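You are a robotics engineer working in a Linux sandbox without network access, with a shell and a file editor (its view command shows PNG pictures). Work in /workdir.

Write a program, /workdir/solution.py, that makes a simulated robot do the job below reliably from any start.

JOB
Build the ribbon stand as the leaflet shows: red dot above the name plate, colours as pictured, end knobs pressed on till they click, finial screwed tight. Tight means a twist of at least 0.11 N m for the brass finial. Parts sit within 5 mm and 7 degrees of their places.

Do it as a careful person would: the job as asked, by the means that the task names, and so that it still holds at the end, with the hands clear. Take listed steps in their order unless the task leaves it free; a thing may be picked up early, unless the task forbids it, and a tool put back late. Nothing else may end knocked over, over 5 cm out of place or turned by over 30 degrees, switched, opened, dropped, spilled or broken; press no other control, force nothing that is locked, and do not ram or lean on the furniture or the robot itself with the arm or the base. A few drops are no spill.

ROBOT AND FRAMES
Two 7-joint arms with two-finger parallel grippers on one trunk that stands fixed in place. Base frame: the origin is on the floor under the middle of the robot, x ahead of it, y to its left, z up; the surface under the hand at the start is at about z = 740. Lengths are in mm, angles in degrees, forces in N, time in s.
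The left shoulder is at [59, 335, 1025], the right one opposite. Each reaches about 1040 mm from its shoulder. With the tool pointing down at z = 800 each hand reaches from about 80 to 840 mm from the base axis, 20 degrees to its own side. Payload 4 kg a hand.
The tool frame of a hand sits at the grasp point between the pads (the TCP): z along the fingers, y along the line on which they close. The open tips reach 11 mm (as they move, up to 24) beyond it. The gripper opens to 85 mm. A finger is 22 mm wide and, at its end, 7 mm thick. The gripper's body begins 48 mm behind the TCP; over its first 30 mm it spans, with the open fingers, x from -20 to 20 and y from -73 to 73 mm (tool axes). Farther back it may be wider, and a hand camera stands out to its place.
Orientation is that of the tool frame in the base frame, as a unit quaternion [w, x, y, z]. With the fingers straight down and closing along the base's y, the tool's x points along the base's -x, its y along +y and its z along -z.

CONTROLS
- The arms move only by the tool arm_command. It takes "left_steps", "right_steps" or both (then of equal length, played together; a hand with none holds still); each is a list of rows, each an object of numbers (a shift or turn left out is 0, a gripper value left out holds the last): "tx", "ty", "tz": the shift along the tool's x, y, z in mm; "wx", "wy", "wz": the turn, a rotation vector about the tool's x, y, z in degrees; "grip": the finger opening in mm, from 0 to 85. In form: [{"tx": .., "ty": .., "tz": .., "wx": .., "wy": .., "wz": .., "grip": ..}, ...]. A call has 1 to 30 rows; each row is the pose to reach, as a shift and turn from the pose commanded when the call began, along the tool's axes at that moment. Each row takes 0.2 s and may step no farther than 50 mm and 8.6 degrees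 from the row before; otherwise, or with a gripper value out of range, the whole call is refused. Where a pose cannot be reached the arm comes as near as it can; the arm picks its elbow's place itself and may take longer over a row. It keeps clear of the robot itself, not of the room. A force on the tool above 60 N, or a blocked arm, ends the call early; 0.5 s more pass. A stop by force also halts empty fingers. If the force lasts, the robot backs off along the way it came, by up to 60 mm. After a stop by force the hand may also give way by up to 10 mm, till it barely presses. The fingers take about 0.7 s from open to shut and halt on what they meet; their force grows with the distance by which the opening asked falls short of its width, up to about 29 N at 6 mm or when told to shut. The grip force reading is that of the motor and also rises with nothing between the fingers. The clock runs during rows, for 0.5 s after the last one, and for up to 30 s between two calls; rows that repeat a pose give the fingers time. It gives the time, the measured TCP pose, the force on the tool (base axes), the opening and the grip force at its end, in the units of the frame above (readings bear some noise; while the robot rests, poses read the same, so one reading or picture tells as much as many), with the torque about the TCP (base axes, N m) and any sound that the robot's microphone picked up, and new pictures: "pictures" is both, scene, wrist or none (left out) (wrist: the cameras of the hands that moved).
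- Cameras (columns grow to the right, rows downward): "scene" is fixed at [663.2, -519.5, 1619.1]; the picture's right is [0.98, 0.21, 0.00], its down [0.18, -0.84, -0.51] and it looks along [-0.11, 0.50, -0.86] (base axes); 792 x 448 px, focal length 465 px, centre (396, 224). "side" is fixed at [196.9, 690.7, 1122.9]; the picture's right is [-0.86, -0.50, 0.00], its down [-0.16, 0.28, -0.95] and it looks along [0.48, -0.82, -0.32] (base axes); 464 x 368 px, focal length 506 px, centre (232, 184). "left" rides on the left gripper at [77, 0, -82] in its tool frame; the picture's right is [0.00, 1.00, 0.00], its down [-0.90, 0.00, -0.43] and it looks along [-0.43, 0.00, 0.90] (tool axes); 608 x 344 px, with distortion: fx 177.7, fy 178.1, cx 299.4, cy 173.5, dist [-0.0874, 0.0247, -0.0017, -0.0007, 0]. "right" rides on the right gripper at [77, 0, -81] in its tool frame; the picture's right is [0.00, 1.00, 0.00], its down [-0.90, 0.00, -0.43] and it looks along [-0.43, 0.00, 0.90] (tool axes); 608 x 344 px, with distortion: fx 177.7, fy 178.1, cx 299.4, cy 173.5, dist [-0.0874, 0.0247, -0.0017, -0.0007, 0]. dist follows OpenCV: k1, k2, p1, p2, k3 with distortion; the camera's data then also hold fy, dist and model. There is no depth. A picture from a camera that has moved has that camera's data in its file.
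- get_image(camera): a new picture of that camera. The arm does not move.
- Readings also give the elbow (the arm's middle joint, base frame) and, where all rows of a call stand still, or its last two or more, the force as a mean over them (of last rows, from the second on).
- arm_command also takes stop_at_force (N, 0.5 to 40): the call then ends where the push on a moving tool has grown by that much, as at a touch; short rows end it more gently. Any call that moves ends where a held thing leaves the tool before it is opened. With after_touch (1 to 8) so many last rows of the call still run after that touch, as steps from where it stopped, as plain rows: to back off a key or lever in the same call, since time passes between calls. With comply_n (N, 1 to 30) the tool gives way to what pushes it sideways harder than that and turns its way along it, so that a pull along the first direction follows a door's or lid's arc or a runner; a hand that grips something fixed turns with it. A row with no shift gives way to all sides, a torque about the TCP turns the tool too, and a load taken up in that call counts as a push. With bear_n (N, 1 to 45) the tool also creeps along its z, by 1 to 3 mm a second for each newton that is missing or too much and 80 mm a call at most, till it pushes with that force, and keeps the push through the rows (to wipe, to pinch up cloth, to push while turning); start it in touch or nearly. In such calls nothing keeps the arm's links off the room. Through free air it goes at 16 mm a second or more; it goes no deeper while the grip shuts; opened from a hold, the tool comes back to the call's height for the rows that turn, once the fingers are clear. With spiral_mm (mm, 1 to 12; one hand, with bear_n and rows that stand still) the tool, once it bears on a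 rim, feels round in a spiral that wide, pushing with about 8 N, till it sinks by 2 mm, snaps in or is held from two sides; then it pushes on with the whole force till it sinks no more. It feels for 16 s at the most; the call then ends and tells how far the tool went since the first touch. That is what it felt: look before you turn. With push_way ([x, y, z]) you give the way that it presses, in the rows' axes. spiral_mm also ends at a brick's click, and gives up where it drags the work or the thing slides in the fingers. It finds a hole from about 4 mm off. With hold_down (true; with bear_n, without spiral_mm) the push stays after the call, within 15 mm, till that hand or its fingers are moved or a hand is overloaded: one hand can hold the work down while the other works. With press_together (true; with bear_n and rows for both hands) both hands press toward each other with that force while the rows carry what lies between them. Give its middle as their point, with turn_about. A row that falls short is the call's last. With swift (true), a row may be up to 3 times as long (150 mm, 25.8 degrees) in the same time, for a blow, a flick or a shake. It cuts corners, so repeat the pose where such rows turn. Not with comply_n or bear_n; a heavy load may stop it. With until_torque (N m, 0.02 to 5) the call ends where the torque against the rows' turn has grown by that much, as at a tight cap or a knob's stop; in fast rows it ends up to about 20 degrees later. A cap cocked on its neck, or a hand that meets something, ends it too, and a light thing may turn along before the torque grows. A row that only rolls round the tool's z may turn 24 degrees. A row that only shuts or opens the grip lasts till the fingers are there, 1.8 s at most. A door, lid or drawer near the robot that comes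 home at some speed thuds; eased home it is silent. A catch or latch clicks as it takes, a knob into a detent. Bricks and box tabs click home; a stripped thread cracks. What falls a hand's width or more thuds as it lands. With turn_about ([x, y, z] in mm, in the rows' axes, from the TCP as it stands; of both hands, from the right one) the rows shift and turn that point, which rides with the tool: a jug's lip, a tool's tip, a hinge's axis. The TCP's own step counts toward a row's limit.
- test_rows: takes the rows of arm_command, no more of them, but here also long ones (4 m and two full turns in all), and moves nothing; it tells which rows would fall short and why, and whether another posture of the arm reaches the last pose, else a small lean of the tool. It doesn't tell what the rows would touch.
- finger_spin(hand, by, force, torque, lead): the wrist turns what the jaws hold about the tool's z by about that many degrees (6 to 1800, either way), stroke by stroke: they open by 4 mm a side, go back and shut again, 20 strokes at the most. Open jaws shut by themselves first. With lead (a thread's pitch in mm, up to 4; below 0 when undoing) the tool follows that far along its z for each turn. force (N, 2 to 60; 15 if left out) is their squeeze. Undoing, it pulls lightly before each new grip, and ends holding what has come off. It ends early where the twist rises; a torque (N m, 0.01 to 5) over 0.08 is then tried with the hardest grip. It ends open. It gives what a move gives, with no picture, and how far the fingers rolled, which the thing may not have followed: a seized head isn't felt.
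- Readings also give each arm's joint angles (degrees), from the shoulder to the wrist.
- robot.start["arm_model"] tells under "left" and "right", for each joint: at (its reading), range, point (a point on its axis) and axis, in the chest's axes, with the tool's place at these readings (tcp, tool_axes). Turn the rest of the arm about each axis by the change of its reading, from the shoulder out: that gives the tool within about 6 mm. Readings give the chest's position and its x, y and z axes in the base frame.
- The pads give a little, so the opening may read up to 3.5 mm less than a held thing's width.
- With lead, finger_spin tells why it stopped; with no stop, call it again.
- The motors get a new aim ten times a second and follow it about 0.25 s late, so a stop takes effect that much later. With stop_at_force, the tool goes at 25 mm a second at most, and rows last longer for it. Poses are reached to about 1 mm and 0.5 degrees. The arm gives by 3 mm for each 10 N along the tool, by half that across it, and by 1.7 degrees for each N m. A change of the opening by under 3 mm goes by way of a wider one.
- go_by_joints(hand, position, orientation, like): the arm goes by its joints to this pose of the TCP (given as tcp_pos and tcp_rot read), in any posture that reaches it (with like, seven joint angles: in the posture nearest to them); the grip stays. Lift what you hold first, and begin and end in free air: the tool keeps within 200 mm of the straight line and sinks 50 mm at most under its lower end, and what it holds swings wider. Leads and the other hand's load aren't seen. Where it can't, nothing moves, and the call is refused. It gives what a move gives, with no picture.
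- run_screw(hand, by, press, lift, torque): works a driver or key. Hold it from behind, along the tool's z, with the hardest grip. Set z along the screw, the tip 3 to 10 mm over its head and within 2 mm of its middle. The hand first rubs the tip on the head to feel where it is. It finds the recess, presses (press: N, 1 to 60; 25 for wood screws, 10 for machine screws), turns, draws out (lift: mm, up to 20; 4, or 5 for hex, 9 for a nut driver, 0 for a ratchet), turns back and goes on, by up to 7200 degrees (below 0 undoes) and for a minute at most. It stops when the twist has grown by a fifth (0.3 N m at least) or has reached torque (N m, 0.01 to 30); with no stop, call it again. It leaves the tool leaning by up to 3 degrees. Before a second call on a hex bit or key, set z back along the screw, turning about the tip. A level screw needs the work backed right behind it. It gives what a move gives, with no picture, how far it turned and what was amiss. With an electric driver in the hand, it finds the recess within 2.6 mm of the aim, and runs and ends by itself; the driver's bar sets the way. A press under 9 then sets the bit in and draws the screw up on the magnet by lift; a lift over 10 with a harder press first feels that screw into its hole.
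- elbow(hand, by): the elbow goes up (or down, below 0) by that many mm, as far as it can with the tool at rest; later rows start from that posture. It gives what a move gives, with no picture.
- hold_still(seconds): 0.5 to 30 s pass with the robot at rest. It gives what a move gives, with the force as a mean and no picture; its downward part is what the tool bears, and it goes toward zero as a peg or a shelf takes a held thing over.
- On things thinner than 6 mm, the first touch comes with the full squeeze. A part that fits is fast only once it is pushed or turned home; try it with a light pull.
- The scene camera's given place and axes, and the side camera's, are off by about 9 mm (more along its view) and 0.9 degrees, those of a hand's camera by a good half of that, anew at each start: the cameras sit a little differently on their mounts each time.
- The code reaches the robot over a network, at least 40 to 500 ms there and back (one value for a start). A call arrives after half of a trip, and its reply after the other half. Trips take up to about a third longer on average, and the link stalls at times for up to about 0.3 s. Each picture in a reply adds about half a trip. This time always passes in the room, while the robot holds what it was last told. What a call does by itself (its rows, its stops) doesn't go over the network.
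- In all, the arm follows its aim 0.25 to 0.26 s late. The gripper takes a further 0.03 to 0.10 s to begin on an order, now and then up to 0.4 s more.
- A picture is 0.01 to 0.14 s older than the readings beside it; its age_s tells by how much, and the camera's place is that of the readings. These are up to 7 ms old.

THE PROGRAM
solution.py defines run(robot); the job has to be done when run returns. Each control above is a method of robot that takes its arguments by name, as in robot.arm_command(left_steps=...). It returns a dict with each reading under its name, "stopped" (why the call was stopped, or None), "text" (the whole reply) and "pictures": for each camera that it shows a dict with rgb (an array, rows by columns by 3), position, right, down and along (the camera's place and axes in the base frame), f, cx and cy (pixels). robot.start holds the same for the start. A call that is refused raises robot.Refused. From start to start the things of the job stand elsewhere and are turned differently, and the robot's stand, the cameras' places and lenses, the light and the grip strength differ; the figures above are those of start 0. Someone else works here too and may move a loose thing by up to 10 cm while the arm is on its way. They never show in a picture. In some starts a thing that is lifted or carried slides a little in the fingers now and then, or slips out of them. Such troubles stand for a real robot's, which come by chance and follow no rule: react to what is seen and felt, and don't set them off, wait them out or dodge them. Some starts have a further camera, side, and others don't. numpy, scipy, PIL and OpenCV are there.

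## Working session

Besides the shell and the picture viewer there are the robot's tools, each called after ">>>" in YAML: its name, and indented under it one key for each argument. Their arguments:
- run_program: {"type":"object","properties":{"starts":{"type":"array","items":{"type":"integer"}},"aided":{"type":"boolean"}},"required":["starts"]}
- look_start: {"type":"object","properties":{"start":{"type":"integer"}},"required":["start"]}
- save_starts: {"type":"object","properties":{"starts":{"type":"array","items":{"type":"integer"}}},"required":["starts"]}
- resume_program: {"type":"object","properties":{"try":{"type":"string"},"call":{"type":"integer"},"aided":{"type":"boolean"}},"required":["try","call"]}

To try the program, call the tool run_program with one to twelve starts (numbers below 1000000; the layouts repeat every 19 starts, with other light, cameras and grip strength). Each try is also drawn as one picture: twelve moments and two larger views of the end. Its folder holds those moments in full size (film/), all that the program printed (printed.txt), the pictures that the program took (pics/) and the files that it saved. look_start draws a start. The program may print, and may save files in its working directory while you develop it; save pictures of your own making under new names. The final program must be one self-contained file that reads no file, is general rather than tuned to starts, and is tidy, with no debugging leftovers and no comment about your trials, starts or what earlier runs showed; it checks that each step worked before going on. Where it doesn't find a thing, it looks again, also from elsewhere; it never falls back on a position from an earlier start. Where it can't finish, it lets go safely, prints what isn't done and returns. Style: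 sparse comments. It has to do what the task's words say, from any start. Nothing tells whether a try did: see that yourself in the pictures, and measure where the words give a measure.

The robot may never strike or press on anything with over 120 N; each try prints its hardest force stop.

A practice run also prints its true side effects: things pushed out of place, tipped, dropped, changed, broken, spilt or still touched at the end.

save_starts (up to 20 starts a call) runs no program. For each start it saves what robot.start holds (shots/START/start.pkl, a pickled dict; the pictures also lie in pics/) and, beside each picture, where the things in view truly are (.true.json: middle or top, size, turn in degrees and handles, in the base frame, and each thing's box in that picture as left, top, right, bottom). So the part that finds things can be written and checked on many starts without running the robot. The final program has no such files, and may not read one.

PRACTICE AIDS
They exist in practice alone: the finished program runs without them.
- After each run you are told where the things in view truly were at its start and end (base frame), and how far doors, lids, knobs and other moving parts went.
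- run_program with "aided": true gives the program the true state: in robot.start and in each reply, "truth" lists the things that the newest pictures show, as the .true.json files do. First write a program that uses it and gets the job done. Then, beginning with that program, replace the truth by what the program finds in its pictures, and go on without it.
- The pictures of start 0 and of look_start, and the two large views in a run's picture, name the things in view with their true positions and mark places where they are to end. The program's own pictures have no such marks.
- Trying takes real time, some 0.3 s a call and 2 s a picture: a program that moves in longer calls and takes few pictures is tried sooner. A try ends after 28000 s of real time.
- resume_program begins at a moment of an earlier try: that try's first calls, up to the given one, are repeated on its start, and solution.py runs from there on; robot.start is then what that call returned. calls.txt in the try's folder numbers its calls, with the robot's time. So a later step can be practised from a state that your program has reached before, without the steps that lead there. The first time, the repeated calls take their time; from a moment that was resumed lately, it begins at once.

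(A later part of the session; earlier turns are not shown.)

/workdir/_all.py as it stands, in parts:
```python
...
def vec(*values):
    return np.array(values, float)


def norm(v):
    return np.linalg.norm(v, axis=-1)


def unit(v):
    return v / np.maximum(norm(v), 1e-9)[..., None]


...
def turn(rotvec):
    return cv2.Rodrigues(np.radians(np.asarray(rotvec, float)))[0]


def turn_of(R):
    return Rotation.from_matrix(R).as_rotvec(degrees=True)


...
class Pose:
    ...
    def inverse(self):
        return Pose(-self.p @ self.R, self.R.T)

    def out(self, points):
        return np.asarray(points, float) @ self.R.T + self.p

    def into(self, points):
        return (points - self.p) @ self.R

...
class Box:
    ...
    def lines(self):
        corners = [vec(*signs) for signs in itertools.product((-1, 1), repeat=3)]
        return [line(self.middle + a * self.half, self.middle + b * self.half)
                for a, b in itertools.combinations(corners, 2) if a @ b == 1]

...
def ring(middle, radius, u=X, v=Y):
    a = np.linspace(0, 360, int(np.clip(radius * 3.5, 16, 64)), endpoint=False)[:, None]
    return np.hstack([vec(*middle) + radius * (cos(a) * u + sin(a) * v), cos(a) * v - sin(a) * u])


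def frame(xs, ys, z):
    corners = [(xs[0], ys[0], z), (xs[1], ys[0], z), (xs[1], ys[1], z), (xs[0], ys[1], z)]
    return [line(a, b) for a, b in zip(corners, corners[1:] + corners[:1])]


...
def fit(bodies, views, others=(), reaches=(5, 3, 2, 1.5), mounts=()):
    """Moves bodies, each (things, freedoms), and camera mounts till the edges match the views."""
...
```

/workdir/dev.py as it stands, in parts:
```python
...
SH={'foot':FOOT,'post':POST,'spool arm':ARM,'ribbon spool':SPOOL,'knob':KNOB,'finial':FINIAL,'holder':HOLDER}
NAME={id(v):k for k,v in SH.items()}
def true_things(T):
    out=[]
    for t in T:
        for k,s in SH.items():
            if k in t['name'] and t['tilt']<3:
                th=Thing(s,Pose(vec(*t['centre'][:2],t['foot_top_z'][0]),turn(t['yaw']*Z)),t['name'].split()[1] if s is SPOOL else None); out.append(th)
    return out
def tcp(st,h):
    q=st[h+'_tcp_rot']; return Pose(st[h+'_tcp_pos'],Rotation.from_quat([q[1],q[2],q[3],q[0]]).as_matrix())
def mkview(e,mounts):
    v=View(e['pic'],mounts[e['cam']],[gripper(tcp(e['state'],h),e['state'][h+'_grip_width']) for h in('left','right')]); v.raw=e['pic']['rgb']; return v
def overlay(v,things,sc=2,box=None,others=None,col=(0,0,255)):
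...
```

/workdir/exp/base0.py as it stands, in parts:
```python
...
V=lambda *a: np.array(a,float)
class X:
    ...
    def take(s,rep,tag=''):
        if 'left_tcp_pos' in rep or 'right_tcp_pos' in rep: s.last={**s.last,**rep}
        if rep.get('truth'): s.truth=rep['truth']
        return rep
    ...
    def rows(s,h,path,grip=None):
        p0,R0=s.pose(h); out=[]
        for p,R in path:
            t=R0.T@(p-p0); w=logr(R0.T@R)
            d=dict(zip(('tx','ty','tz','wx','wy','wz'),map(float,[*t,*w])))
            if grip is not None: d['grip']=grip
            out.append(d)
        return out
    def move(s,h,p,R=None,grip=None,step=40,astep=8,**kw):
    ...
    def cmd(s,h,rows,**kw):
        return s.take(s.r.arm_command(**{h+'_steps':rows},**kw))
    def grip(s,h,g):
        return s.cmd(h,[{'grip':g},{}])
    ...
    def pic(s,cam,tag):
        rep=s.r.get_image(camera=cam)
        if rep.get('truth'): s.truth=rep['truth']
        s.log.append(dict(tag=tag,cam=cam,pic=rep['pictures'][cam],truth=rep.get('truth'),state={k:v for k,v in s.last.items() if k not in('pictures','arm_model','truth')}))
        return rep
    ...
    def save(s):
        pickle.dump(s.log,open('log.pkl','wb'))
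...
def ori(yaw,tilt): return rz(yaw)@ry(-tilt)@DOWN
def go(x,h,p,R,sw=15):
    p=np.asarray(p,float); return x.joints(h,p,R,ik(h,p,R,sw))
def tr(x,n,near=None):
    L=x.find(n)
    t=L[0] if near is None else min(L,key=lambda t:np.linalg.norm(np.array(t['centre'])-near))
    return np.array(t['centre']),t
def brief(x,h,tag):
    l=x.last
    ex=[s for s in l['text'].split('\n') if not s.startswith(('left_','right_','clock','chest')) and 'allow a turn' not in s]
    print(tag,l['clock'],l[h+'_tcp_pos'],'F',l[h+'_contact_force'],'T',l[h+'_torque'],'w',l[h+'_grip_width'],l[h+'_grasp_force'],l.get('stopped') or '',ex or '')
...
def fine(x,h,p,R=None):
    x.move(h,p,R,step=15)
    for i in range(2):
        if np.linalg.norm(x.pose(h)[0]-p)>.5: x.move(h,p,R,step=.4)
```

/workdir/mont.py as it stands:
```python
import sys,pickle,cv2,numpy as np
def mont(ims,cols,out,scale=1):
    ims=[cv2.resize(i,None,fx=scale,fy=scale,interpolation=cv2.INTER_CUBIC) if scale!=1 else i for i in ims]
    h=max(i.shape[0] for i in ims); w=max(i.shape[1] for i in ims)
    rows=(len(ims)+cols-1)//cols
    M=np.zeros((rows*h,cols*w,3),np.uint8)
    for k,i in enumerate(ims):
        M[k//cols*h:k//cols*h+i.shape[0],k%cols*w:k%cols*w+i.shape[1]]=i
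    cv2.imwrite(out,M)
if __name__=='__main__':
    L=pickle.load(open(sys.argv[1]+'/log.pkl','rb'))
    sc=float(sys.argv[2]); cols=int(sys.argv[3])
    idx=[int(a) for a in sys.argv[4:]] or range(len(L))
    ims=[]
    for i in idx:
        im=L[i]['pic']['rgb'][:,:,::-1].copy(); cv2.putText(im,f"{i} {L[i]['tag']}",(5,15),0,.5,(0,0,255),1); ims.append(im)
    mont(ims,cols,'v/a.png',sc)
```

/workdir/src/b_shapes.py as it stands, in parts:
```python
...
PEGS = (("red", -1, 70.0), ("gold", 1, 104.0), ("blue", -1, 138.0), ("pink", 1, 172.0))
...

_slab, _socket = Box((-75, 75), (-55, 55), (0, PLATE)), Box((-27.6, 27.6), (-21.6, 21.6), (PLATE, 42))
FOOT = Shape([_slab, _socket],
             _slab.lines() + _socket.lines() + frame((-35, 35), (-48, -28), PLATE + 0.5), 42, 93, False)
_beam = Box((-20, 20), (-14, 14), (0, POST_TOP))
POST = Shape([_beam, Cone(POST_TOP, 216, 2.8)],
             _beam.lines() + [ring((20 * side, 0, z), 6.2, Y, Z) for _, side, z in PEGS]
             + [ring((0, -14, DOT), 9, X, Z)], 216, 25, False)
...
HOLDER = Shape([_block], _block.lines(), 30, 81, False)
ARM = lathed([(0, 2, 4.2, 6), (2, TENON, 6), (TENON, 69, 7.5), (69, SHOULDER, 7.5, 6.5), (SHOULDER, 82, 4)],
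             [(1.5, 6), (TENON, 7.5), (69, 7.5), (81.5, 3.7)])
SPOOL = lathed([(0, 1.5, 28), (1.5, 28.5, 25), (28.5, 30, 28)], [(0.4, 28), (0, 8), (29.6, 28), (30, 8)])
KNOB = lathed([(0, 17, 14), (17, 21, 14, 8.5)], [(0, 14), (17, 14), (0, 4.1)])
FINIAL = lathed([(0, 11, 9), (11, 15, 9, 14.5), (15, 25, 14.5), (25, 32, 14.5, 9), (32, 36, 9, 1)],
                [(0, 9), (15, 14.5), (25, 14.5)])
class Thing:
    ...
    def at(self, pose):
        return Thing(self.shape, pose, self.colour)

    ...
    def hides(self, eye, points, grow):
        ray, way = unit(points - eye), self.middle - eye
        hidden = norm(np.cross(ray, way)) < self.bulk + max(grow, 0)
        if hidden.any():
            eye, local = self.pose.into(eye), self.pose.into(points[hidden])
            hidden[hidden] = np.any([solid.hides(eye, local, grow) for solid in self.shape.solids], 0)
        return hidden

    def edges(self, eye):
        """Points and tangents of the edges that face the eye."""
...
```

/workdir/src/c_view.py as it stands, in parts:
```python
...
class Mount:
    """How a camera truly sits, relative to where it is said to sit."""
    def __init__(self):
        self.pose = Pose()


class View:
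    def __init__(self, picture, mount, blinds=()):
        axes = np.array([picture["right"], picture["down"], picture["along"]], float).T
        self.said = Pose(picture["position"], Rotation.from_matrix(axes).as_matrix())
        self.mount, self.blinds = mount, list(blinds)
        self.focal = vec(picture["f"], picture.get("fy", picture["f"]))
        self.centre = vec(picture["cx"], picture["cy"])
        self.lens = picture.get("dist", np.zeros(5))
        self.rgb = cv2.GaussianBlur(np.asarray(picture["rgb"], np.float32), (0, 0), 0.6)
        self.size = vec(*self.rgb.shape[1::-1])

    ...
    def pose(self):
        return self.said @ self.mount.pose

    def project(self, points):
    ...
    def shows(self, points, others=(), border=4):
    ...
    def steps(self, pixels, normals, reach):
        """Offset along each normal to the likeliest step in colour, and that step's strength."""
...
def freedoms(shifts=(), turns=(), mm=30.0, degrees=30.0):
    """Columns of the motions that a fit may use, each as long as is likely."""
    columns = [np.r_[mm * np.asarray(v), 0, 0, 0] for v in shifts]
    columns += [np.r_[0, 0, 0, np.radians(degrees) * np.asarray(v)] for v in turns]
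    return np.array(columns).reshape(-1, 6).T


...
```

```bash
cd /workdir; cat > t.py <<'EOF'
from dev import *
ims=[]
for r,idx in (('007_start20',(4,6,9)),('007_start21',(5,8,10)),('007_start22',(7,11,13)),('007_start24',(4,9,12)),('007_start27',(5,8,10)),('007_start12',(8,9,10))):
    L=pickle.load(open(f'runs/{r}/log.pkl','rb'))
    ims+=[L[i]['pic']['rgb'][:,:,::-1] for i in idx]
    for e in L:
        for t in e['truth']:
            if not any(k in t['name'] for k in SH): print(r,t)
mont(ims,3,'v/a.png',.9)
EOF
python3 t.py | sort -u
```

```text
007_start12 {'name': 'ribbon stand leaflet', 'centre': [775.0, 14.0, 873.0], 'size': [420.0, 193.0, 265.0], 'yaw': -90.0, 'tilt': 0, 'foot_top_z': [740.0, 1005.0]}
007_start20 {'name': 'ribbon stand leaflet', 'centre': [794.0, 97.0, 873.0], 'size': [420.0, 193.0, 265.0], 'yaw': -85.0, 'tilt': 0, 'foot_top_z': [740.0, 1005.0]}
007_start22 {'name': 'ribbon stand leaflet', 'centre': [753.0, 32.0, 873.0], 'size': [420.0, 193.0, 265.0], 'yaw': -75.0, 'tilt': 0, 'foot_top_z': [740.0, 1005.0]}
007_start24 {'name': 'ribbon stand leaflet', 'centre': [767.0, 49.0, 873.0], 'size': [420.0, 193.0, 265.0], 'yaw': -89.0, 'tilt': 0, 'foot_top_z': [740.0, 1005.0]}
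007_start27 {'name': 'ribbon stand leaflet', 'centre': [791.0, 41.0, 873.0], 'size': [420.0, 193.0, 265.0], 'yaw': -92.0, 'tilt': 0, 'foot_top_z': [740.0, 1005.0]}
```

View /workdir/v/a.png

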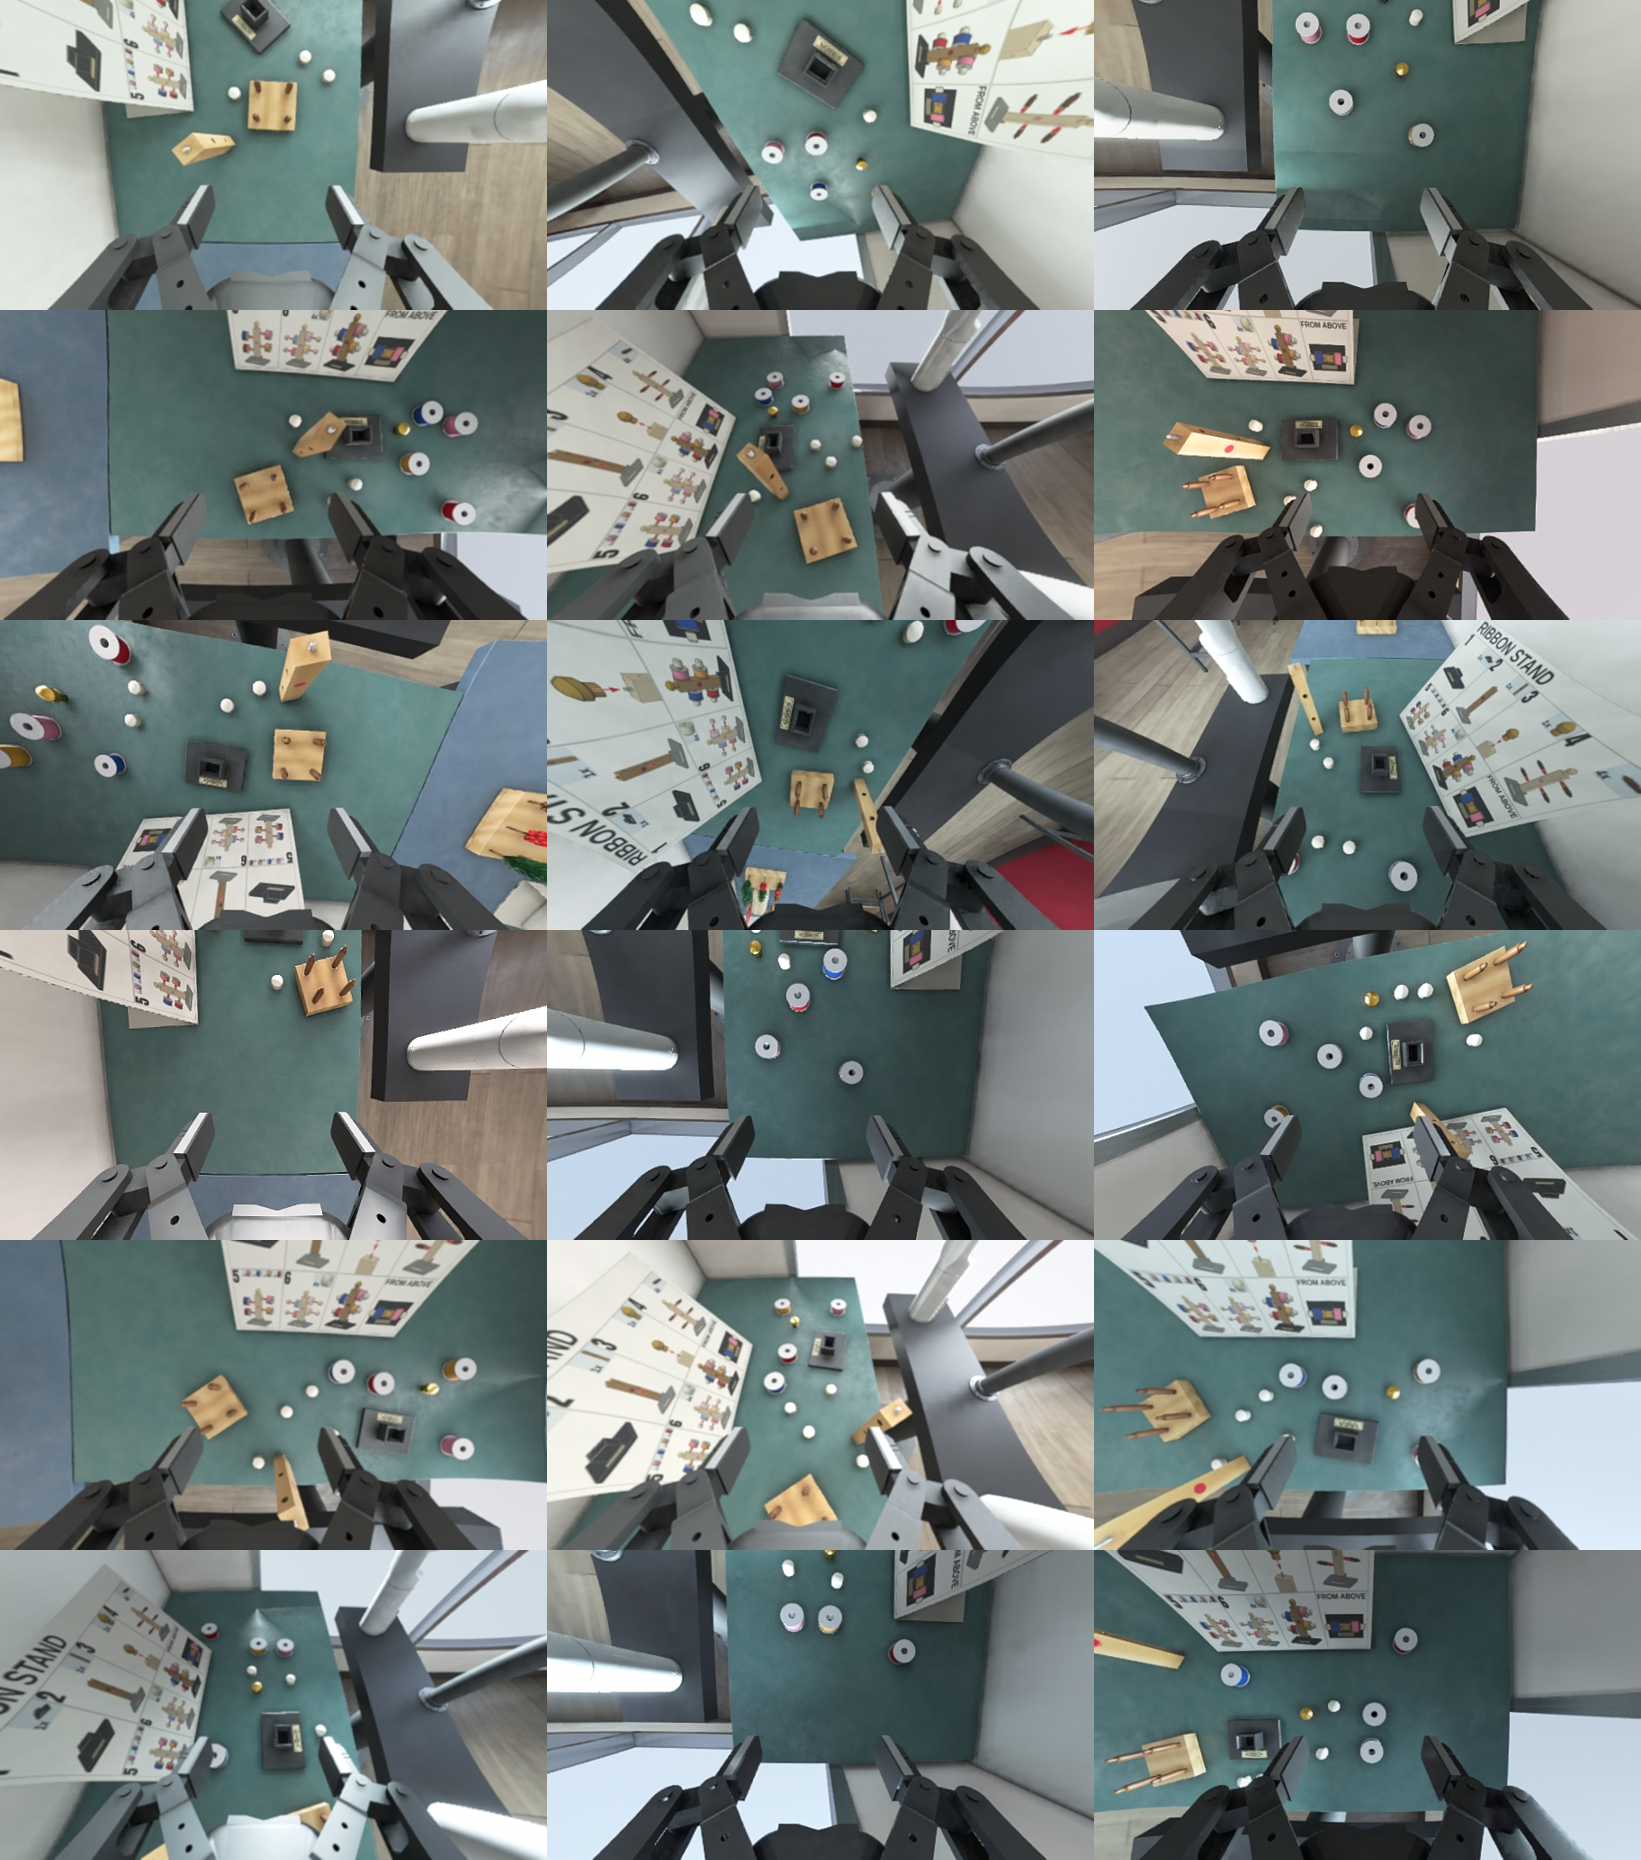

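```bash
cd /workdir; sed -i 's/^PEGS = .*/PEGS = (("red", -1, 68.0), ("gold", 1, 104.0), ("blue", -1, 146.0), ("pink", 1, 182.0))/; s/(-27.6, 27.6), (-21.6, 21.6)/(-27.5, 27.5), (-21.5, 21.5)/; s/frame((-35, 35), (-48, -28)/frame((-36, 36), (-48, -29)/' src/b_shapes.py; cat > t.py <<'EOF'
from dev import *
import collections
D=[]
for r in sorted(glob.glob('runs/007*')):
    L=pickle.load(open(r+'/log.pkl','rb')); M={k:Mount() for k in('left','right')}
    T=true_things({(t['name'],tuple(np.round(np.array(t['centre'])/20))):t for e in L for t in e['truth']}.values())
    vs=[mkview(e,M) for e in L if e['cam'] in M]; p0=[t.pose for t in T]
    t0=time.time()
    use=[t for t in T if t.shape in(SPOOL,KNOB,HOLDER,POST)]
    fit([([t],freedoms((X,Y),(Z,))) for t in use],vs,T,(5,3,2,1.5,1.2),list(M.values()))
    fit([([t],freedoms((X,Y),(Z,))) for t in T if t not in use],vs,T,(2,1.5,1.2))
    E=np.array([t.pose.p-p.p for t,p in zip(T,p0)])
    print(r,len(T),'%.1fs'%(time.time()-t0),[ (m.pose.p,turn_of(m.pose.R)) for m in M.values()].__repr__().replace('array',''),E.mean(0),E.std(0))
    D.append((T,vs))
    M2={k:Mount() for k in M}
    for k in M: M2[k].pose=M[k].pose
    vs2=[mkview(e,M2) for e in L if e['cam'] in M]; T2=[t.at(t.pose) for t in T]; use=[t for t in T2 if t.shape in(SPOOL,KNOB,HOLDER,POST)]
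    fit([([t],freedoms((X,Y,Z),(Z,))) for t in use],vs2,T2,(1.5,1.2,1.2),list(M2.values()))
    print('    freez',[M2[k].pose.p-M[k].pose.p for k in M],{NAME[id(s)]:round(float(np.mean([t.pose.p[2] for t in use if t.shape is s])),2) for s in (SPOOL,KNOB,HOLDER,POST)})
def probe(shape,rows,dirs,label):
    J=[];m=[];cnt=0;sg=[]
    for T,vs in D:
        for t in T:
            if t.shape is not shape: continue
            for v in vs:
                P=t.pose.out(rows[:,:3]); k=~t.hides(v.pose.p,P,-.25)&v.shows(P,[o for o in T if o is not t])&(norm(P-v.pose.p)<480)
                if not k.any(): continue
                P=P[k]; uv=v.project(P); n=unit(v.project(P+.2*rows[k,3:]@t.pose.R.T)-uv)[:,::-1]*(1,-1)
                mi,s=v.steps(uv,n,1.5); g=s>1; cnt+=len(g)
                J.append(np.stack([((v.project(P+.1*(d[k] if d.ndim>1 else d)@t.pose.R.T)-uv)*n).sum(1)/.1 for d in dirs],1)[g]); m.append(mi[g]); sg.append(s)
    if not J: return
    J=np.vstack(J);m=np.concatenate(m); x=np.zeros(J.shape[1])
    for i in range(10):
        w=1/(1+((m-J@x)/.3)**2); x=np.linalg.solve((J.T*w)@J+1e-2*np.eye(len(x)),(J.T*w)@m)
    print(label,x,'n',cnt,'found %.2f'%(len(m)/cnt),'mad %.2f'%np.median(abs(m-J@x)),'str %.1f'%np.median(np.concatenate(sg)))
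def pr(shape,z,r):
    R=ring((0,0,z),r); probe(shape,R,[unit(R[:,:3]*(1,1,0)),Z],f'{NAME[id(shape)]} z{z} r{r} dr,dz')
for z,r in[(0.4,28),(29.6,28),(30,8)]: pr(SPOOL,z,r)
for z,r in[(0,14),(17,14)]: pr(KNOB,z,r)
for z,r in[(0,9),(15,14.5),(25,14.5)]: pr(FINIAL,z,r)
for z,r in[(26,7.5),(69,7.5),(81.5,3.7)]: pr(ARM,z,r)
for c,s,z in PEGS:
    R=ring((20*s,0,z),6.2,Y,Z); probe(POST,R,[unit(R[:,:3]-(20*s,0,z)),Y,Z],c+' dr dy dz')
for dot in (116,120,124,128):
    R=ring((0,-14,dot),9,X,Z); probe(POST,R,[unit(R[:,:3]-(0,-14,dot)),X,Z],f'dot{dot} dr dx dz')
for sh,xs,ys,z in((POST,20,14,205),(POST,20,14,0),(HOLDER,57,57,30),(HOLDER,57,57,0),(FOOT,75,55,12),(FOOT,75,55,0),(FOOT,27.5,21.5,42),(FOOT,27.5,21.5,12),(FOOT,23.5,17.5,42),(FOOT,20.3,14.3,38)):
    R=np.vstack(frame((-xs,xs),(-ys,ys),z)); probe(sh,R,[np.cross(R[:,3:],Z),Z],f'{NAME[id(sh)]} {xs} {z} out,dz')
for l in frame((-36,36),(-48,-29),12.5): probe(FOOT,l,[np.cross(l[:,3:],Z),Z],'plate out dz')
R=np.vstack([l for l in POST.solids[0].lines() if abs(l[0,5])>.9]); probe(POST,R,[np.sign(R[:,:3])*X,np.sign(R[:,:3])*Y],'post sides')
EOF
python3 t.py
```

```text
runs/007_start12 16 1.7s [(([ 2.71, -1.64, -8.49]), ([-0.04,  0.49, -0.02])), (([ 0.79, -0.05,  0.1 ]), ([-0.4 , -0.43, -0.03]))] [-1.4  -0.34  0.  ] [0.62 1.13 0.  ]
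    freez [array([ 0.23,  0.25, -0.11]), array([ 0.25, -0.02, -0.17])] {'ribbon spool': 740.09, 'knob': 740.29, 'holder': 741.17, 'post': 739.53}
runs/007_start20 16 1.8s [(([ 0.38, -0.08, -1.77]), ([-0.4 , -0.05, -0.2 ])), (([-0.28, -0.74,  4.04]), ([-0.25,  0.56, -0.48]))] [1.51 0.28 0.  ] [0.36 0.54 0.  ]
    freez [array([-0.2 ,  0.66, -1.27]), array([-0.17,  0.9 , -1.39])] {'ribbon spool': 741.2, 'knob': 741.65, 'holder': 742.41, 'post': 741.78}
runs/007_start21 16 1.7s [(([3.38, 4.48, 8.94]), ([ 0.18, -0.37,  0.48])), (([  1.95,   0.57, -10.94]), ([-0.04, -0.36, -0.09]))] [-0.75 -0.09  0.  ] [0.35 0.35 0.  ]
    freez [array([-0.02,  0.13, -0.17]), array([-0.14,  0.11, -0.38])] {'ribbon spool': 740.2, 'knob': 740.11, 'holder': 740.99, 'post': 740.42}
runs/007_start22 16 1.6s [(([1.92, 0.93, 7.26]), ([0.16, 0.1 , 0.33])), (([0.06, 0.49, 5.8 ]), ([-0.09,  0.  ,  0.33]))] [1.05 0.04 0.  ] [0.3  0.49 0.  ]
    freez [array([ 0.05,  0.4 , -0.72]), array([ 0.02,  0.55, -0.71])] {'ribbon spool': 740.84, 'knob': 740.96, 'holder': 741.08, 'post': 740.9}
runs/007_start24 16 1.8s [(([-1.81,  4.17,  3.74]), ([0.17, 0.15, 0.16])), (([ 5.03, -0.39, -0.04]), ([-0.46,  0.17, -0.14]))] [-0.29 -0.58  0.  ] [0.42 0.36 0.  ]
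    freez [array([ 0.  ,  0.27, -0.19]), array([-0.23,  0.33, -0.31])] {'ribbon spool': 740.09, 'knob': 740.33, 'holder': 741.09, 'post': 740.69}
runs/007_start27 16 1.7s [(([ 6.64, -0.66,  2.31]), ([-0.31,  0.42,  0.02])), (([ 5.63, -4.35,  9.06]), ([0.26, 0.09, 0.26]))] [0.07 0.95 0.  ] [0.4  0.43 0.  ]
    freez [array([ 0.01,  0.6 , -0.65]), array([-0.05,  0.52, -0.87])] {'ribbon spool': 740.75, 'knob': 741.18, 'holder': 741.25, 'post': 740.98}
ribbon spool z0.4 r28 dr,dz [ 0.01 -1.39] n 3670 found 0.97 mad 0.22 str 3.9
ribbon spool z29.6 r28 dr,dz [0.4  0.06] n 7710 found 0.99 mad 0.17 str 6.6
ribbon spool z30 r8 dr,dz [-0.32  0.12] n 3333 found 0.99 mad 0.18 str 6.8
knob z0 r14 dr,dz [-0.25 -0.4 ] n 4070 found 0.81 mad 0.27 str 5.7
knob z17 r14 dr,dz [ 0.48 -0.32] n 7971 found 0.93 mad 0.17 str 6.3
finial z0 r9 dr,dz [ 0.93 -0.43] n 211 found 0.91 mad 0.21 str 2.7
finial z15 r14.5 dr,dz [-0.61 -1.38] n 922 found 0.88 mad 0.61 str 3.6
finial z25 r14.5 dr,dz [0.48 0.68] n 1765 found 1.00 mad 0.19 str 4.3
spool arm z26 r7.5 dr,dz [-0.69 -2.59] n 1789 found 0.90 mad 0.30 str 3.0
spool arm z69 r7.5 dr,dz [-0.17 -0.73] n 3010 found 0.80 mad 0.43 str 2.5
red dr dy dz [-0.62 -0.02  0.09] n 355 found 0.72 mad 0.30 str 2.2
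gold dr dy dz [-0.52 -0.12 -0.09] n 348 found 0.86 mad 0.29 str 4.1
blue dr dy dz [-0.62  0.16  0.08] n 342 found 0.87 mad 0.27 str 3.5
pink dr dy dz [-0.5   0.1  -0.25] n 282 found 0.90 mad 0.45 str 4.1
dot116 dr dx dz [-1.03 -0.01  6.92] n 777 found 0.44 mad 0.41 str 0.8
dot120 dr dx dz [-0.03 -0.16  4.  ] n 770 found 0.76 mad 0.23 str 2.4
dot124 dr dx dz [ 0.37 -0.11  0.33] n 769 found 0.89 mad 0.21 str 2.7
dot128 dr dx dz [ 0.03 -0.21 -3.55] n 766 found 0.81 mad 0.22 str 2.6
post 20 205 out,dz [0.14 0.06] n 1995 found 0.82 mad 0.29 str 3.4
post 20 0 out,dz [0.1 0.7] n 982 found 0.97 mad 0.25 str 3.5
holder 57 30 out,dz [0.3  0.16] n 4517 found 0.95 mad 0.20 str 4.7
holder 57 0 out,dz [0.36 1.7 ] n 1711 found 0.99 mad 0.24 str 5.4
foot 75 12 out,dz [-0.01  0.11] n 7462 found 0.64 mad 0.67 str 1.2
foot 75 0 out,dz [-0.16 -0.29] n 3031 found 0.63 mad 0.77 str 1.2
foot 27.5 42 out,dz [-0.28  0.3 ] n 5309 found 0.66 mad 0.43 str 1.7
foot 27.5 12 out,dz [-0.08  0.94] n 2392 found 0.73 mad 0.32 str 1.6
foot 23.5 42 out,dz [-0.9   1.06] n 4424 found 0.85 mad 0.47 str 3.3
plate out dz [ 0.11 -0.19] n 1688 found 1.00 mad 0.17 str 5.6
plate out dz [-0.17 -0.14] n 413 found 0.99 mad 0.17 str 5.7
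plate out dz [ 0.61 -0.02] n 1254 found 1.00 mad 0.18 str 5.4
plate out dz [-0.36  0.27] n 429 found 1.00 mad 0.20 str 6.0
post sides [0.21 0.16] n 3985 found 0.93 mad 0.18 str 3.7
```

```bash
cd /workdir; sed -i 's/^PLATE, POST_TOP, DOT = .*/PLATE, POST_TOP, DOT = 12.0, 205.0, 124.3/; s/z), 6.2, Y, Z/z), 5.9, Y, Z/; s/\[(0.4, 28), (0, 8), (29.6, 28), (30, 8)\]/[(0, 28.1), (0, 7.9), (30, 28.1), (30, 7.9)]/' src/b_shapes.py; cat > t.py <<'EOF'
from dev import *
from scipy.optimize import least_squares
for r in sorted(glob.glob('runs/007*')):
    L=pickle.load(open(r+'/log.pkl','rb')); M={k:Mount() for k in('left','right')}
    T=true_things({(t['name'],tuple(np.round(np.array(t['centre'])/20))):t for e in L for t in e['truth']}.values())
    L=[e for e in L if e['cam'] in M]
    vs=[mkview(e,M) for e in L]; p0=[t.pose for t in T]
    if r.endswith('t20'):
      for e,v in zip(L,vs):
        if e['cam']=='left': c=tcp(e['state'],e['cam']).inverse()@v.said; print(e['cam'],c.p,turn_of(c.R))
    use=[t for t in T if t.shape in(SPOOL,KNOB,HOLDER,POST)]
    fit([([t],freedoms((X,Y),(Z,))) for t in use],vs,T,(5,3,2,1.5,1.2),list(M.values()))
    for h in M:
        obs=[]
        for v in vs:
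            if v.mount is not M[h]: continue
            for k,t in enumerate(use):
                P,uv,n=v.edges(t,T)
                if len(P)<4: continue
                m,s=v.steps(uv,n,2); g=s>2; obs.append((v,k,P[g],(uv+m[:,None]*n)[g],n[g]))
        base=M[h].pose; f0=vs[0].focal.copy(); c0=vs[0].centre.copy(); l0=np.array(vs[0].lens)
        hv=[v for v in vs if v.mount is M[h]]
        G=[(v,np.concatenate([np.full(len(o[2]),o[1]) for o in obs if o[0] is v]),*[np.vstack([o[j] for o in obs if o[0] is v]) for j in(2,3,4)]) for v in hv]
        def res(x,mask):
            M[h].pose=base@Pose(x[:3],turn(x[3:6])); y=x[6:14]*mask
            for v in hv: v.focal=f0*(1+y[0]/100)*(1,1+y[1]/100); v.centre=c0+y[2:4]; v.lens=l0+np.r_[y[4:8]/100,0]
            d=np.c_[x[14:].reshape(-1,2),np.zeros(len(use))]
            return np.concatenate([((v.project(P+d[k])-uv)*n).sum(1) for v,k,P,uv,n in G]+[x*.01])
        for mask in (np.zeros(8),np.ones(8)):
            s=least_squares(res,np.zeros(14+2*len(use)),args=(mask,),loss='cauchy',f_scale=.4,max_nfev=15)
            E=np.array([t.pose.p[:2]-p0[T.index(t)].p[:2] for t in use])+s.x[14:].reshape(-1,2)
            print(r[-2:],h,'%.1f'%s.cost,s.x[:3],s.x[6:14] if mask[0] else '',E.mean(0),E.std(0))
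        res(np.zeros(len(s.x)),mask)
EOF
python3 t.py
```

```text
12 left 280.1 [-0.04 -0.39  0.07]  [-1.77 -0.45] [0.4  0.47]
12 left 274.8 [-1.06 -1.36  0.96] [-0.13  0.05 -0.51 -0.91  0.05 -0.    0.01  0.01] [-1.78 -0.34] [0.39 0.47]
12 right 236.7 [ 0.1  -0.16  0.03]  [-1.87 -0.63] [0.45 0.61]
12 right 223.7 [-1.22 -0.9   0.29] [ 0.04 -0.04 -0.89 -0.94  0.11 -0.07 -0.01 -0.01] [-1.74 -0.73] [0.4  0.69]
left [ 75.5  -0.1 -81.6] [-20.06 -19.99  88.42]
left [ 77.04  -1.31 -81.97] [-19.95 -20.09  88.39]
left [ 78.25   0.06 -81.16] [-20.01 -20.03  88.35]
left [ 77.25   1.4  -81.87] [-20.04 -19.97  88.49]
left [ 75.83  -0.32 -81.63] [-20.19 -19.96  88.43]
left [ 77.48  -1.15 -81.35] [-20.06 -20.    88.54]
20 left 234.8 [-0.14  0.09 -0.14]  [1.33 0.11] [0.32 0.52]
20 left 228.8 [-0.88 -0.53  0.52] [ 0.01 -0.06 -0.54 -0.67 -0.15  0.05 -0.01 -0.04] [1.29 0.14] [0.32 0.54]
20 right 180.9 [-0.06  0.29 -1.06]  [1.23 1.26] [0.36 0.68]
20 right 169.8 [-1.2   0.35 -1.7 ] [ 0.25 -0.05 -0.81 -0.1   0.08 -0.06  0.01 -0.02] [1.3  1.13] [0.33 0.61]
21 left 321.2 [-0.2  -0.5   0.68]  [-1.19  0.33] [0.41 0.64]
21 left 305.7 [-0.91 -0.45  0.03] [ 0.33  0.05 -0.2  -0.51 -0.22  0.15  0.03  0.05] [-1.21  0.57] [0.49 0.79]
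21 right 218.8 [ 0.04  0.04 -0.01]  [-0.94 -0.3 ] [0.36 0.31]
21 right 212.2 [-0.92 -0.23  0.77] [-0.17  0.06 -0.53 -0.39 -0.01 -0.03  0.02 -0.  ] [-0.9  -0.31] [0.36 0.31]
22 left 236.9 [ 0.04  0.16 -0.28]  [ 0.98 -0.05] [0.29 0.41]
22 left 218.2 [-0.89 -0.4   0.01] [ 0.12  0.03 -0.32 -0.64 -0.09  0.03 -0.01  0.06] [0.98 0.14] [0.19 0.62]
22 right 180.4 [ 0.12  0.31 -0.27]  [1.01 0.52] [0.37 0.4 ]
22 right 173.6 [-0.61  0.45 -2.13] [ 0.51 -0.01 -0.48 -0.18 -0.09  0.07  0.03  0.03] [1.   0.51] [0.35 0.4 ]
24 left 232.2 [-0.05 -0.17  0.25]  [-0.67 -0.24] [0.27 0.42]
24 left 223.5 [-0.78 -0.7   0.28] [ 0.09  0.01 -0.33 -0.58 -0.04  0.01 -0.01 -0.  ] [-0.76 -0.18] [0.3  0.45]
24 right 244.1 [-0.02  0.07 -0.14]  [-0.57 -0.55] [0.29 0.36]
24 right 230.9 [-0.94 -0.28 -0.52] [ 0.12  0.03 -0.37 -0.59  0.08  0.01  0.04  0.02] [-0.49 -0.6 ] [0.25 0.33]
27 left 291.2 [-0.01  0.05  0.09]  [-0.08  1.  ] [0.42 0.38]
27 left 279.3 [-0.73 -0.52  0.66] [ 0.11 -0.09 -0.44 -0.76 -0.16  0.07 -0.04  0.02] [-0.08  1.18] [0.42 0.61]
27 right 214.0 [ 0.11  0.09 -0.49]  [-0.44  1.47] [0.45 0.44]
27 right 205.2 [-0.5  -0.44 -0.  ] [-0.02 -0.05 -0.78 -0.6  -0.05 -0.02  0.04 -0.06] [-0.41  1.43] [0.37 0.5 ]
```

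```bash
cd /workdir; python3 - <<'EOF'
import re
s=open('src/c_view.py').read()
s=s.replace('''    def __init__(self, picture, mount, blinds=()):''','''    def __init__(self, picture, mount, blinds=(), tool=None):''')
s=s.replace('''        self.mount, self.blinds''','''        if tool is not None:
            if mount.lever is None:
                mount.lever = self.said.into(tool.p)
            self.said.p = tool.p - self.said.R @ mount.lever
        self.mount, self.blinds''')
s=s.replace('''        self.pose = Pose()
''','''        self.pose, self.lever = Pose(), None
''')
s=s.replace('vec(picture["cx"], picture["cy"])','vec(picture["cx"], picture["cy"]) - 0.5')
open('src/c_view.py','w').write(s)
s=open('dev.py').read()
s=s.replace("for h in('left','right')]); v.raw","for h in('left','right')],tcp(e['state'],e['cam']) if e['cam'] in('left','right') else None); v.raw")
open('dev.py','w').write(s)
EOF
cat > t.py <<'EOF'
from dev import *
for r in sorted(glob.glob('runs/007*')):
    L=pickle.load(open(r+'/log.pkl','rb'))
    for h in ('left','right'):
      out=[]
      for fr in ((X,Y),(X,Y,Z)):
        M={h:Mount()}
        T=true_things({(t['name'],tuple(np.round(np.array(t['centre'])/20))):t for e in L for t in e['truth']}.values())
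        vs=[mkview(e,M) for e in L if e['cam'] in M]
        use=[t for t in T if t.shape in(SPOOL,KNOB,HOLDER,POST) and t.pose.p[1]*(1 if h=='left' else -1)>-250]; p0=[t.pose for t in use]
        fit([([t],freedoms(fr,(Z,))) for t in use],vs,T,(5,3,2,1.5,1.2,1.2),list(M.values()))
        E=np.array([t.pose.p-p.p for t,p in zip(use,p0)])
        out+=[M[h].pose.p,np.median(E,0),E.std(0),'|']
      print(r[-2:],h,*out)
EOF
python3 t.py
```

```text
12 left [ 1.74 -0.99 -7.57] [-0.56 -0.41  0.  ] [0.35 0.38 0.  ] | [ 1.79 -0.73 -7.78] [-0.45 -0.4   0.42] [0.42 0.42 0.59] |
12 right [0.37 1.32 0.97] [-0.47 -0.12  0.  ] [0.41 0.57 0.  ] | [0.31 1.55 1.07] [-0.32 -0.31  0.35] [0.39 0.7  0.79] |
20 left [-0.68 -1.61 -2.06] [-0.02 -0.05  0.  ] [0.3  0.51 0.  ] | [-0.62 -1.48 -2.52] [-0.1   0.08  0.58] [0.37 0.67 0.56] |
20 right [-1.72 -1.68  3.03] [-0.08  0.26  0.  ] [0.3  0.29 0.  ] | [-1.75 -1.82  3.14] [-0.09 -0.04 -0.21] [0.35 0.31 0.3 ] |
21 left [ 1.79  5.25 10.46] [-0.  0.  0.] [0.31 0.7  0.  ] | [ 1.71  5.49 10.09] [-0.03  0.27  1.27] [0.67 1.54 0.83] |
21 right [ 0.96  1.42 -9.86] [ 0.13 -0.14  0.  ] [0.24 0.32 0.  ] | [ 0.9   1.27 -9.54] [ 0.16 -0.16 -0.48] [0.27 0.4  0.4 ] |
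22 left [ 1.21 -0.3   6.81] [-0.21  0.06  0.  ] [0.2  0.43 0.  ] | [ 1.23 -0.23  6.71] [-0.14  0.15  0.64] [0.28 0.57 0.42] |
22 right [-0.97 -0.81  4.86] [-0.15  0.14  0.  ] [0.31 0.31 0.  ] | [-1.03 -0.5   4.75] [-0.06 -0.06  0.29] [0.22 0.46 0.55] |
24 left [-1.99  4.19  4.39] [-0.1   0.15  0.  ] [0.23 0.44 0.  ] | [-2.01  4.31  4.3 ] [-0.1   0.11  0.3 ] [0.23 0.44 0.28] |
24 right [ 4.82 -0.15  0.54] [-0.18  0.26  0.  ] [0.29 0.37 0.  ] | [ 4.56 -0.56  0.98] [-0.14  0.3  -0.55] [0.28 0.4  0.5 ] |
27 left [ 4.98 -1.58  2.79] [-0.46  0.13  0.  ] [0.48 0.4  0.  ] | [ 5.04 -1.01  2.15] [-0.57  0.44  1.56] [0.58 0.68 0.33] |
27 right [ 3.39 -4.48  8.54] [-0.2   0.26  0.  ] [0.31 0.39 0.  ] | [ 3.5  -4.32  8.64] [-0.17  0.44 -0.29] [0.46 0.81 0.79] |
```

```bash
cd /workdir
cat > exp/e7.py <<'EOF'
import builtins
OUT=open('out.txt','w')
def print(*a): builtins.print(*a,file=OUT,flush=True)
def lean(yaw,tilt): return ori(yaw,-tilt)
def tip(w): return np.sqrt(57.15**2-(w/2-4.9)**2)-32.5
def st(x,h,tag,name,near):
    l=x.last; c,t=tr(x,name,near); p,tp=tr(x,'post'); f,tf=tr(x,'foot')
    ex=[s for s in l['text'].split('\n') if not s.startswith(('left_','right_','clock','chest')) and 'allow a turn' not in s]
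    print(tag,l[h+'_tcp_pos'],'F',l[h+'_contact_force'],'w',l[h+'_grip_width'],'part',c,t['tilt'],'post',p,tp['tilt'],'foot',f,tf['tilt'],ex or '')
def pick(x,h,name,near,yaw,w,low,op):
    R=lean(yaw,30)
    go(x,h,V(near[0],near[1],1070),R); x.pic('scene','s'); x.pic(h,name); c,t=tr(x,name,near); base=V(c[0],c[1],t['foot_top_z'][0])
    P=base+V(0,0,low+2.5)-R@V(-6,0,tip(w))
    x.grip(h,op); fine(x,h,P+V(0,0,70),R); x.pic(h,'pre'); fine(x,h,P,R); x.pic(h,'at'); x.grip(h,0); brief(x,h,'grip')
    p1,R1=x.pose(h); inh=R1.T@(base-p1); inh[1]=0
    x.move(h,P+V(0,0,40),step=5); x.move(h,V(P[0],P[1],1080)); x.pic(h,'held')
    return inh
def put(x,h,name,inh,y0,z,n,lim=6):
    R=lean(270,-60)
    go(x,h,V(560,200,1080),R,10)
    P=V(560,y0,z)-R@inh
    x.move(h,V(560,P[1]+30,1080),R); fine(x,h,P+V(0,30,40),R); x.pic(h,'aim'); fine(x,h,P+V(0,3,0),R); x.pic(h,'aim'); x.pic('right','side')
    for i in range(n):
        t=R.T@V(0,-1,0)
        x.cmd(h,[dict(tx=t[0]*k,ty=t[1]*k,tz=t[2]*k) for k in(1,2,3,3,3,3)]); st(x,h,name,name,x.pose(h)[0])
        if x.last[h+'_contact_force'][1]>lim: break
    x.pic('right','side')
def run(robot):
    x=X(robot)
    try:
        x.take(robot.hold_still(seconds=.5))
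        x.move('left',V(560,200,1080),lean(90,80))
        x.move('right',V(500,-250,1080))
        go(x,'right',V(450,-150,1060),lean(-130,55)); x.move('right',V(440,-30,850))
        h='left'
        inh=pick(x,h,'spool arm',V(558,244,789),180,15,33,40)
        put(x,h,'spool arm',inh,49.3,898,12)
        x.grip(h,40); st(x,h,'open','spool arm',x.pose(h)[0]); x.move(h,x.pose(h)[0]+V(0,60,0),step=10); x.pic('right','side'); st(x,h,'off','spool arm',V(560,60,900))
        x.move(h,V(560,200,1080))
        inh=pick(x,h,'red',V(406,-84,755),150,56,2,85)
        put(x,h,'red',inh,49.3+56,898,19)
        x.grip(h,85); st(x,h,'open','red',x.pose(h)[0]); x.move(h,x.pose(h)[0]+V(0,70,0),step=10); x.pic('right','side'); st(x,h,'off','red',V(560,60,900))
        x.move(h,V(560,200,1080))
        inh=pick(x,h,'knob',V(649,251,750),180,28,2,50)
        put(x,h,'knob',inh,49.3+56,898,8,12)
    finally:
        x.save()
EOF
sed -i "s/go(x,'right',V(450,-150,1060),lean(-130,55)); x.move('right',V(440,-30,850))/go(x,'right',V(620,-200,1060),lean(-90,60)); x.move('right',V(640,-150,930))/" exp/e7.py
cat exp/base0.py exp/e7.py > solution.py
```

```text
(no output)
```

>>> resume_program:
  try: "runs/005_start9"
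  call: 103
  aided: true

```text
start 9: the program ran to its end; ended at 578 s after 129 calls; force stops 0; side effects: ribbon knob is still touched; picture: runs/008_start9/film.png
truly, at the start (base frame, mm): iron foot middle [562.0, 80.0, 761.0], turned -103.0 degrees; wooden post middle [417.0, 177.0, 848.0], turned -131.0 degrees; spool arm middle [500.0, 324.0, 789.0], turned -99.0 degrees; small red ribbon spool middle [406.0, -84.0, 755.0], turned 161.0 degrees; spool arm middle [489.0, 255.0, 789.0], turned -99.0 degrees; small gold ribbon spool middle [611.0, -119.0, 755.0], turned 173.0 degrees; spool arm middle [569.0, 313.0, 789.0], turned -99.0 degrees; small blue ribbon spool middle [382.0, -191.0, 755.0], turned -138.0 degrees; spool arm middle [558.0, 244.0, 789.0], turned -99.0 degrees; small pink ribbon spool middle [702.0, -300.0, 755.0], turned -43.0 degrees; brass finial middle [547.0, -247.0, 758.0], turned 170.0 degrees; end knob middle [649.0, 251.0, 750.0], turned 22.0 degrees; end knob middle [380.0, -7.0, 750.0], turned 43.0 degrees; end knob middle [611.0, -50.0, 750.0], turned -49.0 degrees; end knob middle [517.0, -102.0, 750.0], turned -143.0 degrees; arm holder middle [529.0, 284.0, 755.0], turned -99.0 degrees
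truly, at the end (base frame, mm): iron foot middle [560.0, 29.0, 761.0], turned -90.0 degrees; wooden post middle [560.0, 26.0, 861.0], turned -90.0 degrees; spool arm middle [500.0, 324.0, 789.0], turned -99.0 degrees; small red ribbon spool middle [560.0, 61.0, 898.0], turned 2.0 degrees; spool arm middle [490.0, 255.0, 789.0], turned -99.0 degrees; small gold ribbon spool middle [611.0, -119.0, 755.0], turned 173.0 degrees; spool arm middle [569.0, 313.0, 789.0], turned -99.0 degrees; small blue ribbon spool middle [382.0, -191.0, 755.0], turned -138.0 degrees; spool arm middle [560.0, 55.0, 899.0], turned 0.0 degrees; small pink ribbon spool middle [702.0, -300.0, 755.0], turned -43.0 degrees; brass finial middle [560.0, 22.0, 976.0], turned 170.0 degrees; end knob middle [560.0, 97.0, 899.0], turned 180.0 degrees; end knob middle [380.0, -7.0, 750.0], turned 43.0 degrees; end knob middle [612.0, -60.0, 750.0], turned -55.0 degrees; end knob middle [517.0, -102.0, 750.0], turned -143.0 degrees; arm holder middle [529.0, 284.0, 755.0], turned -99.0 degrees
```

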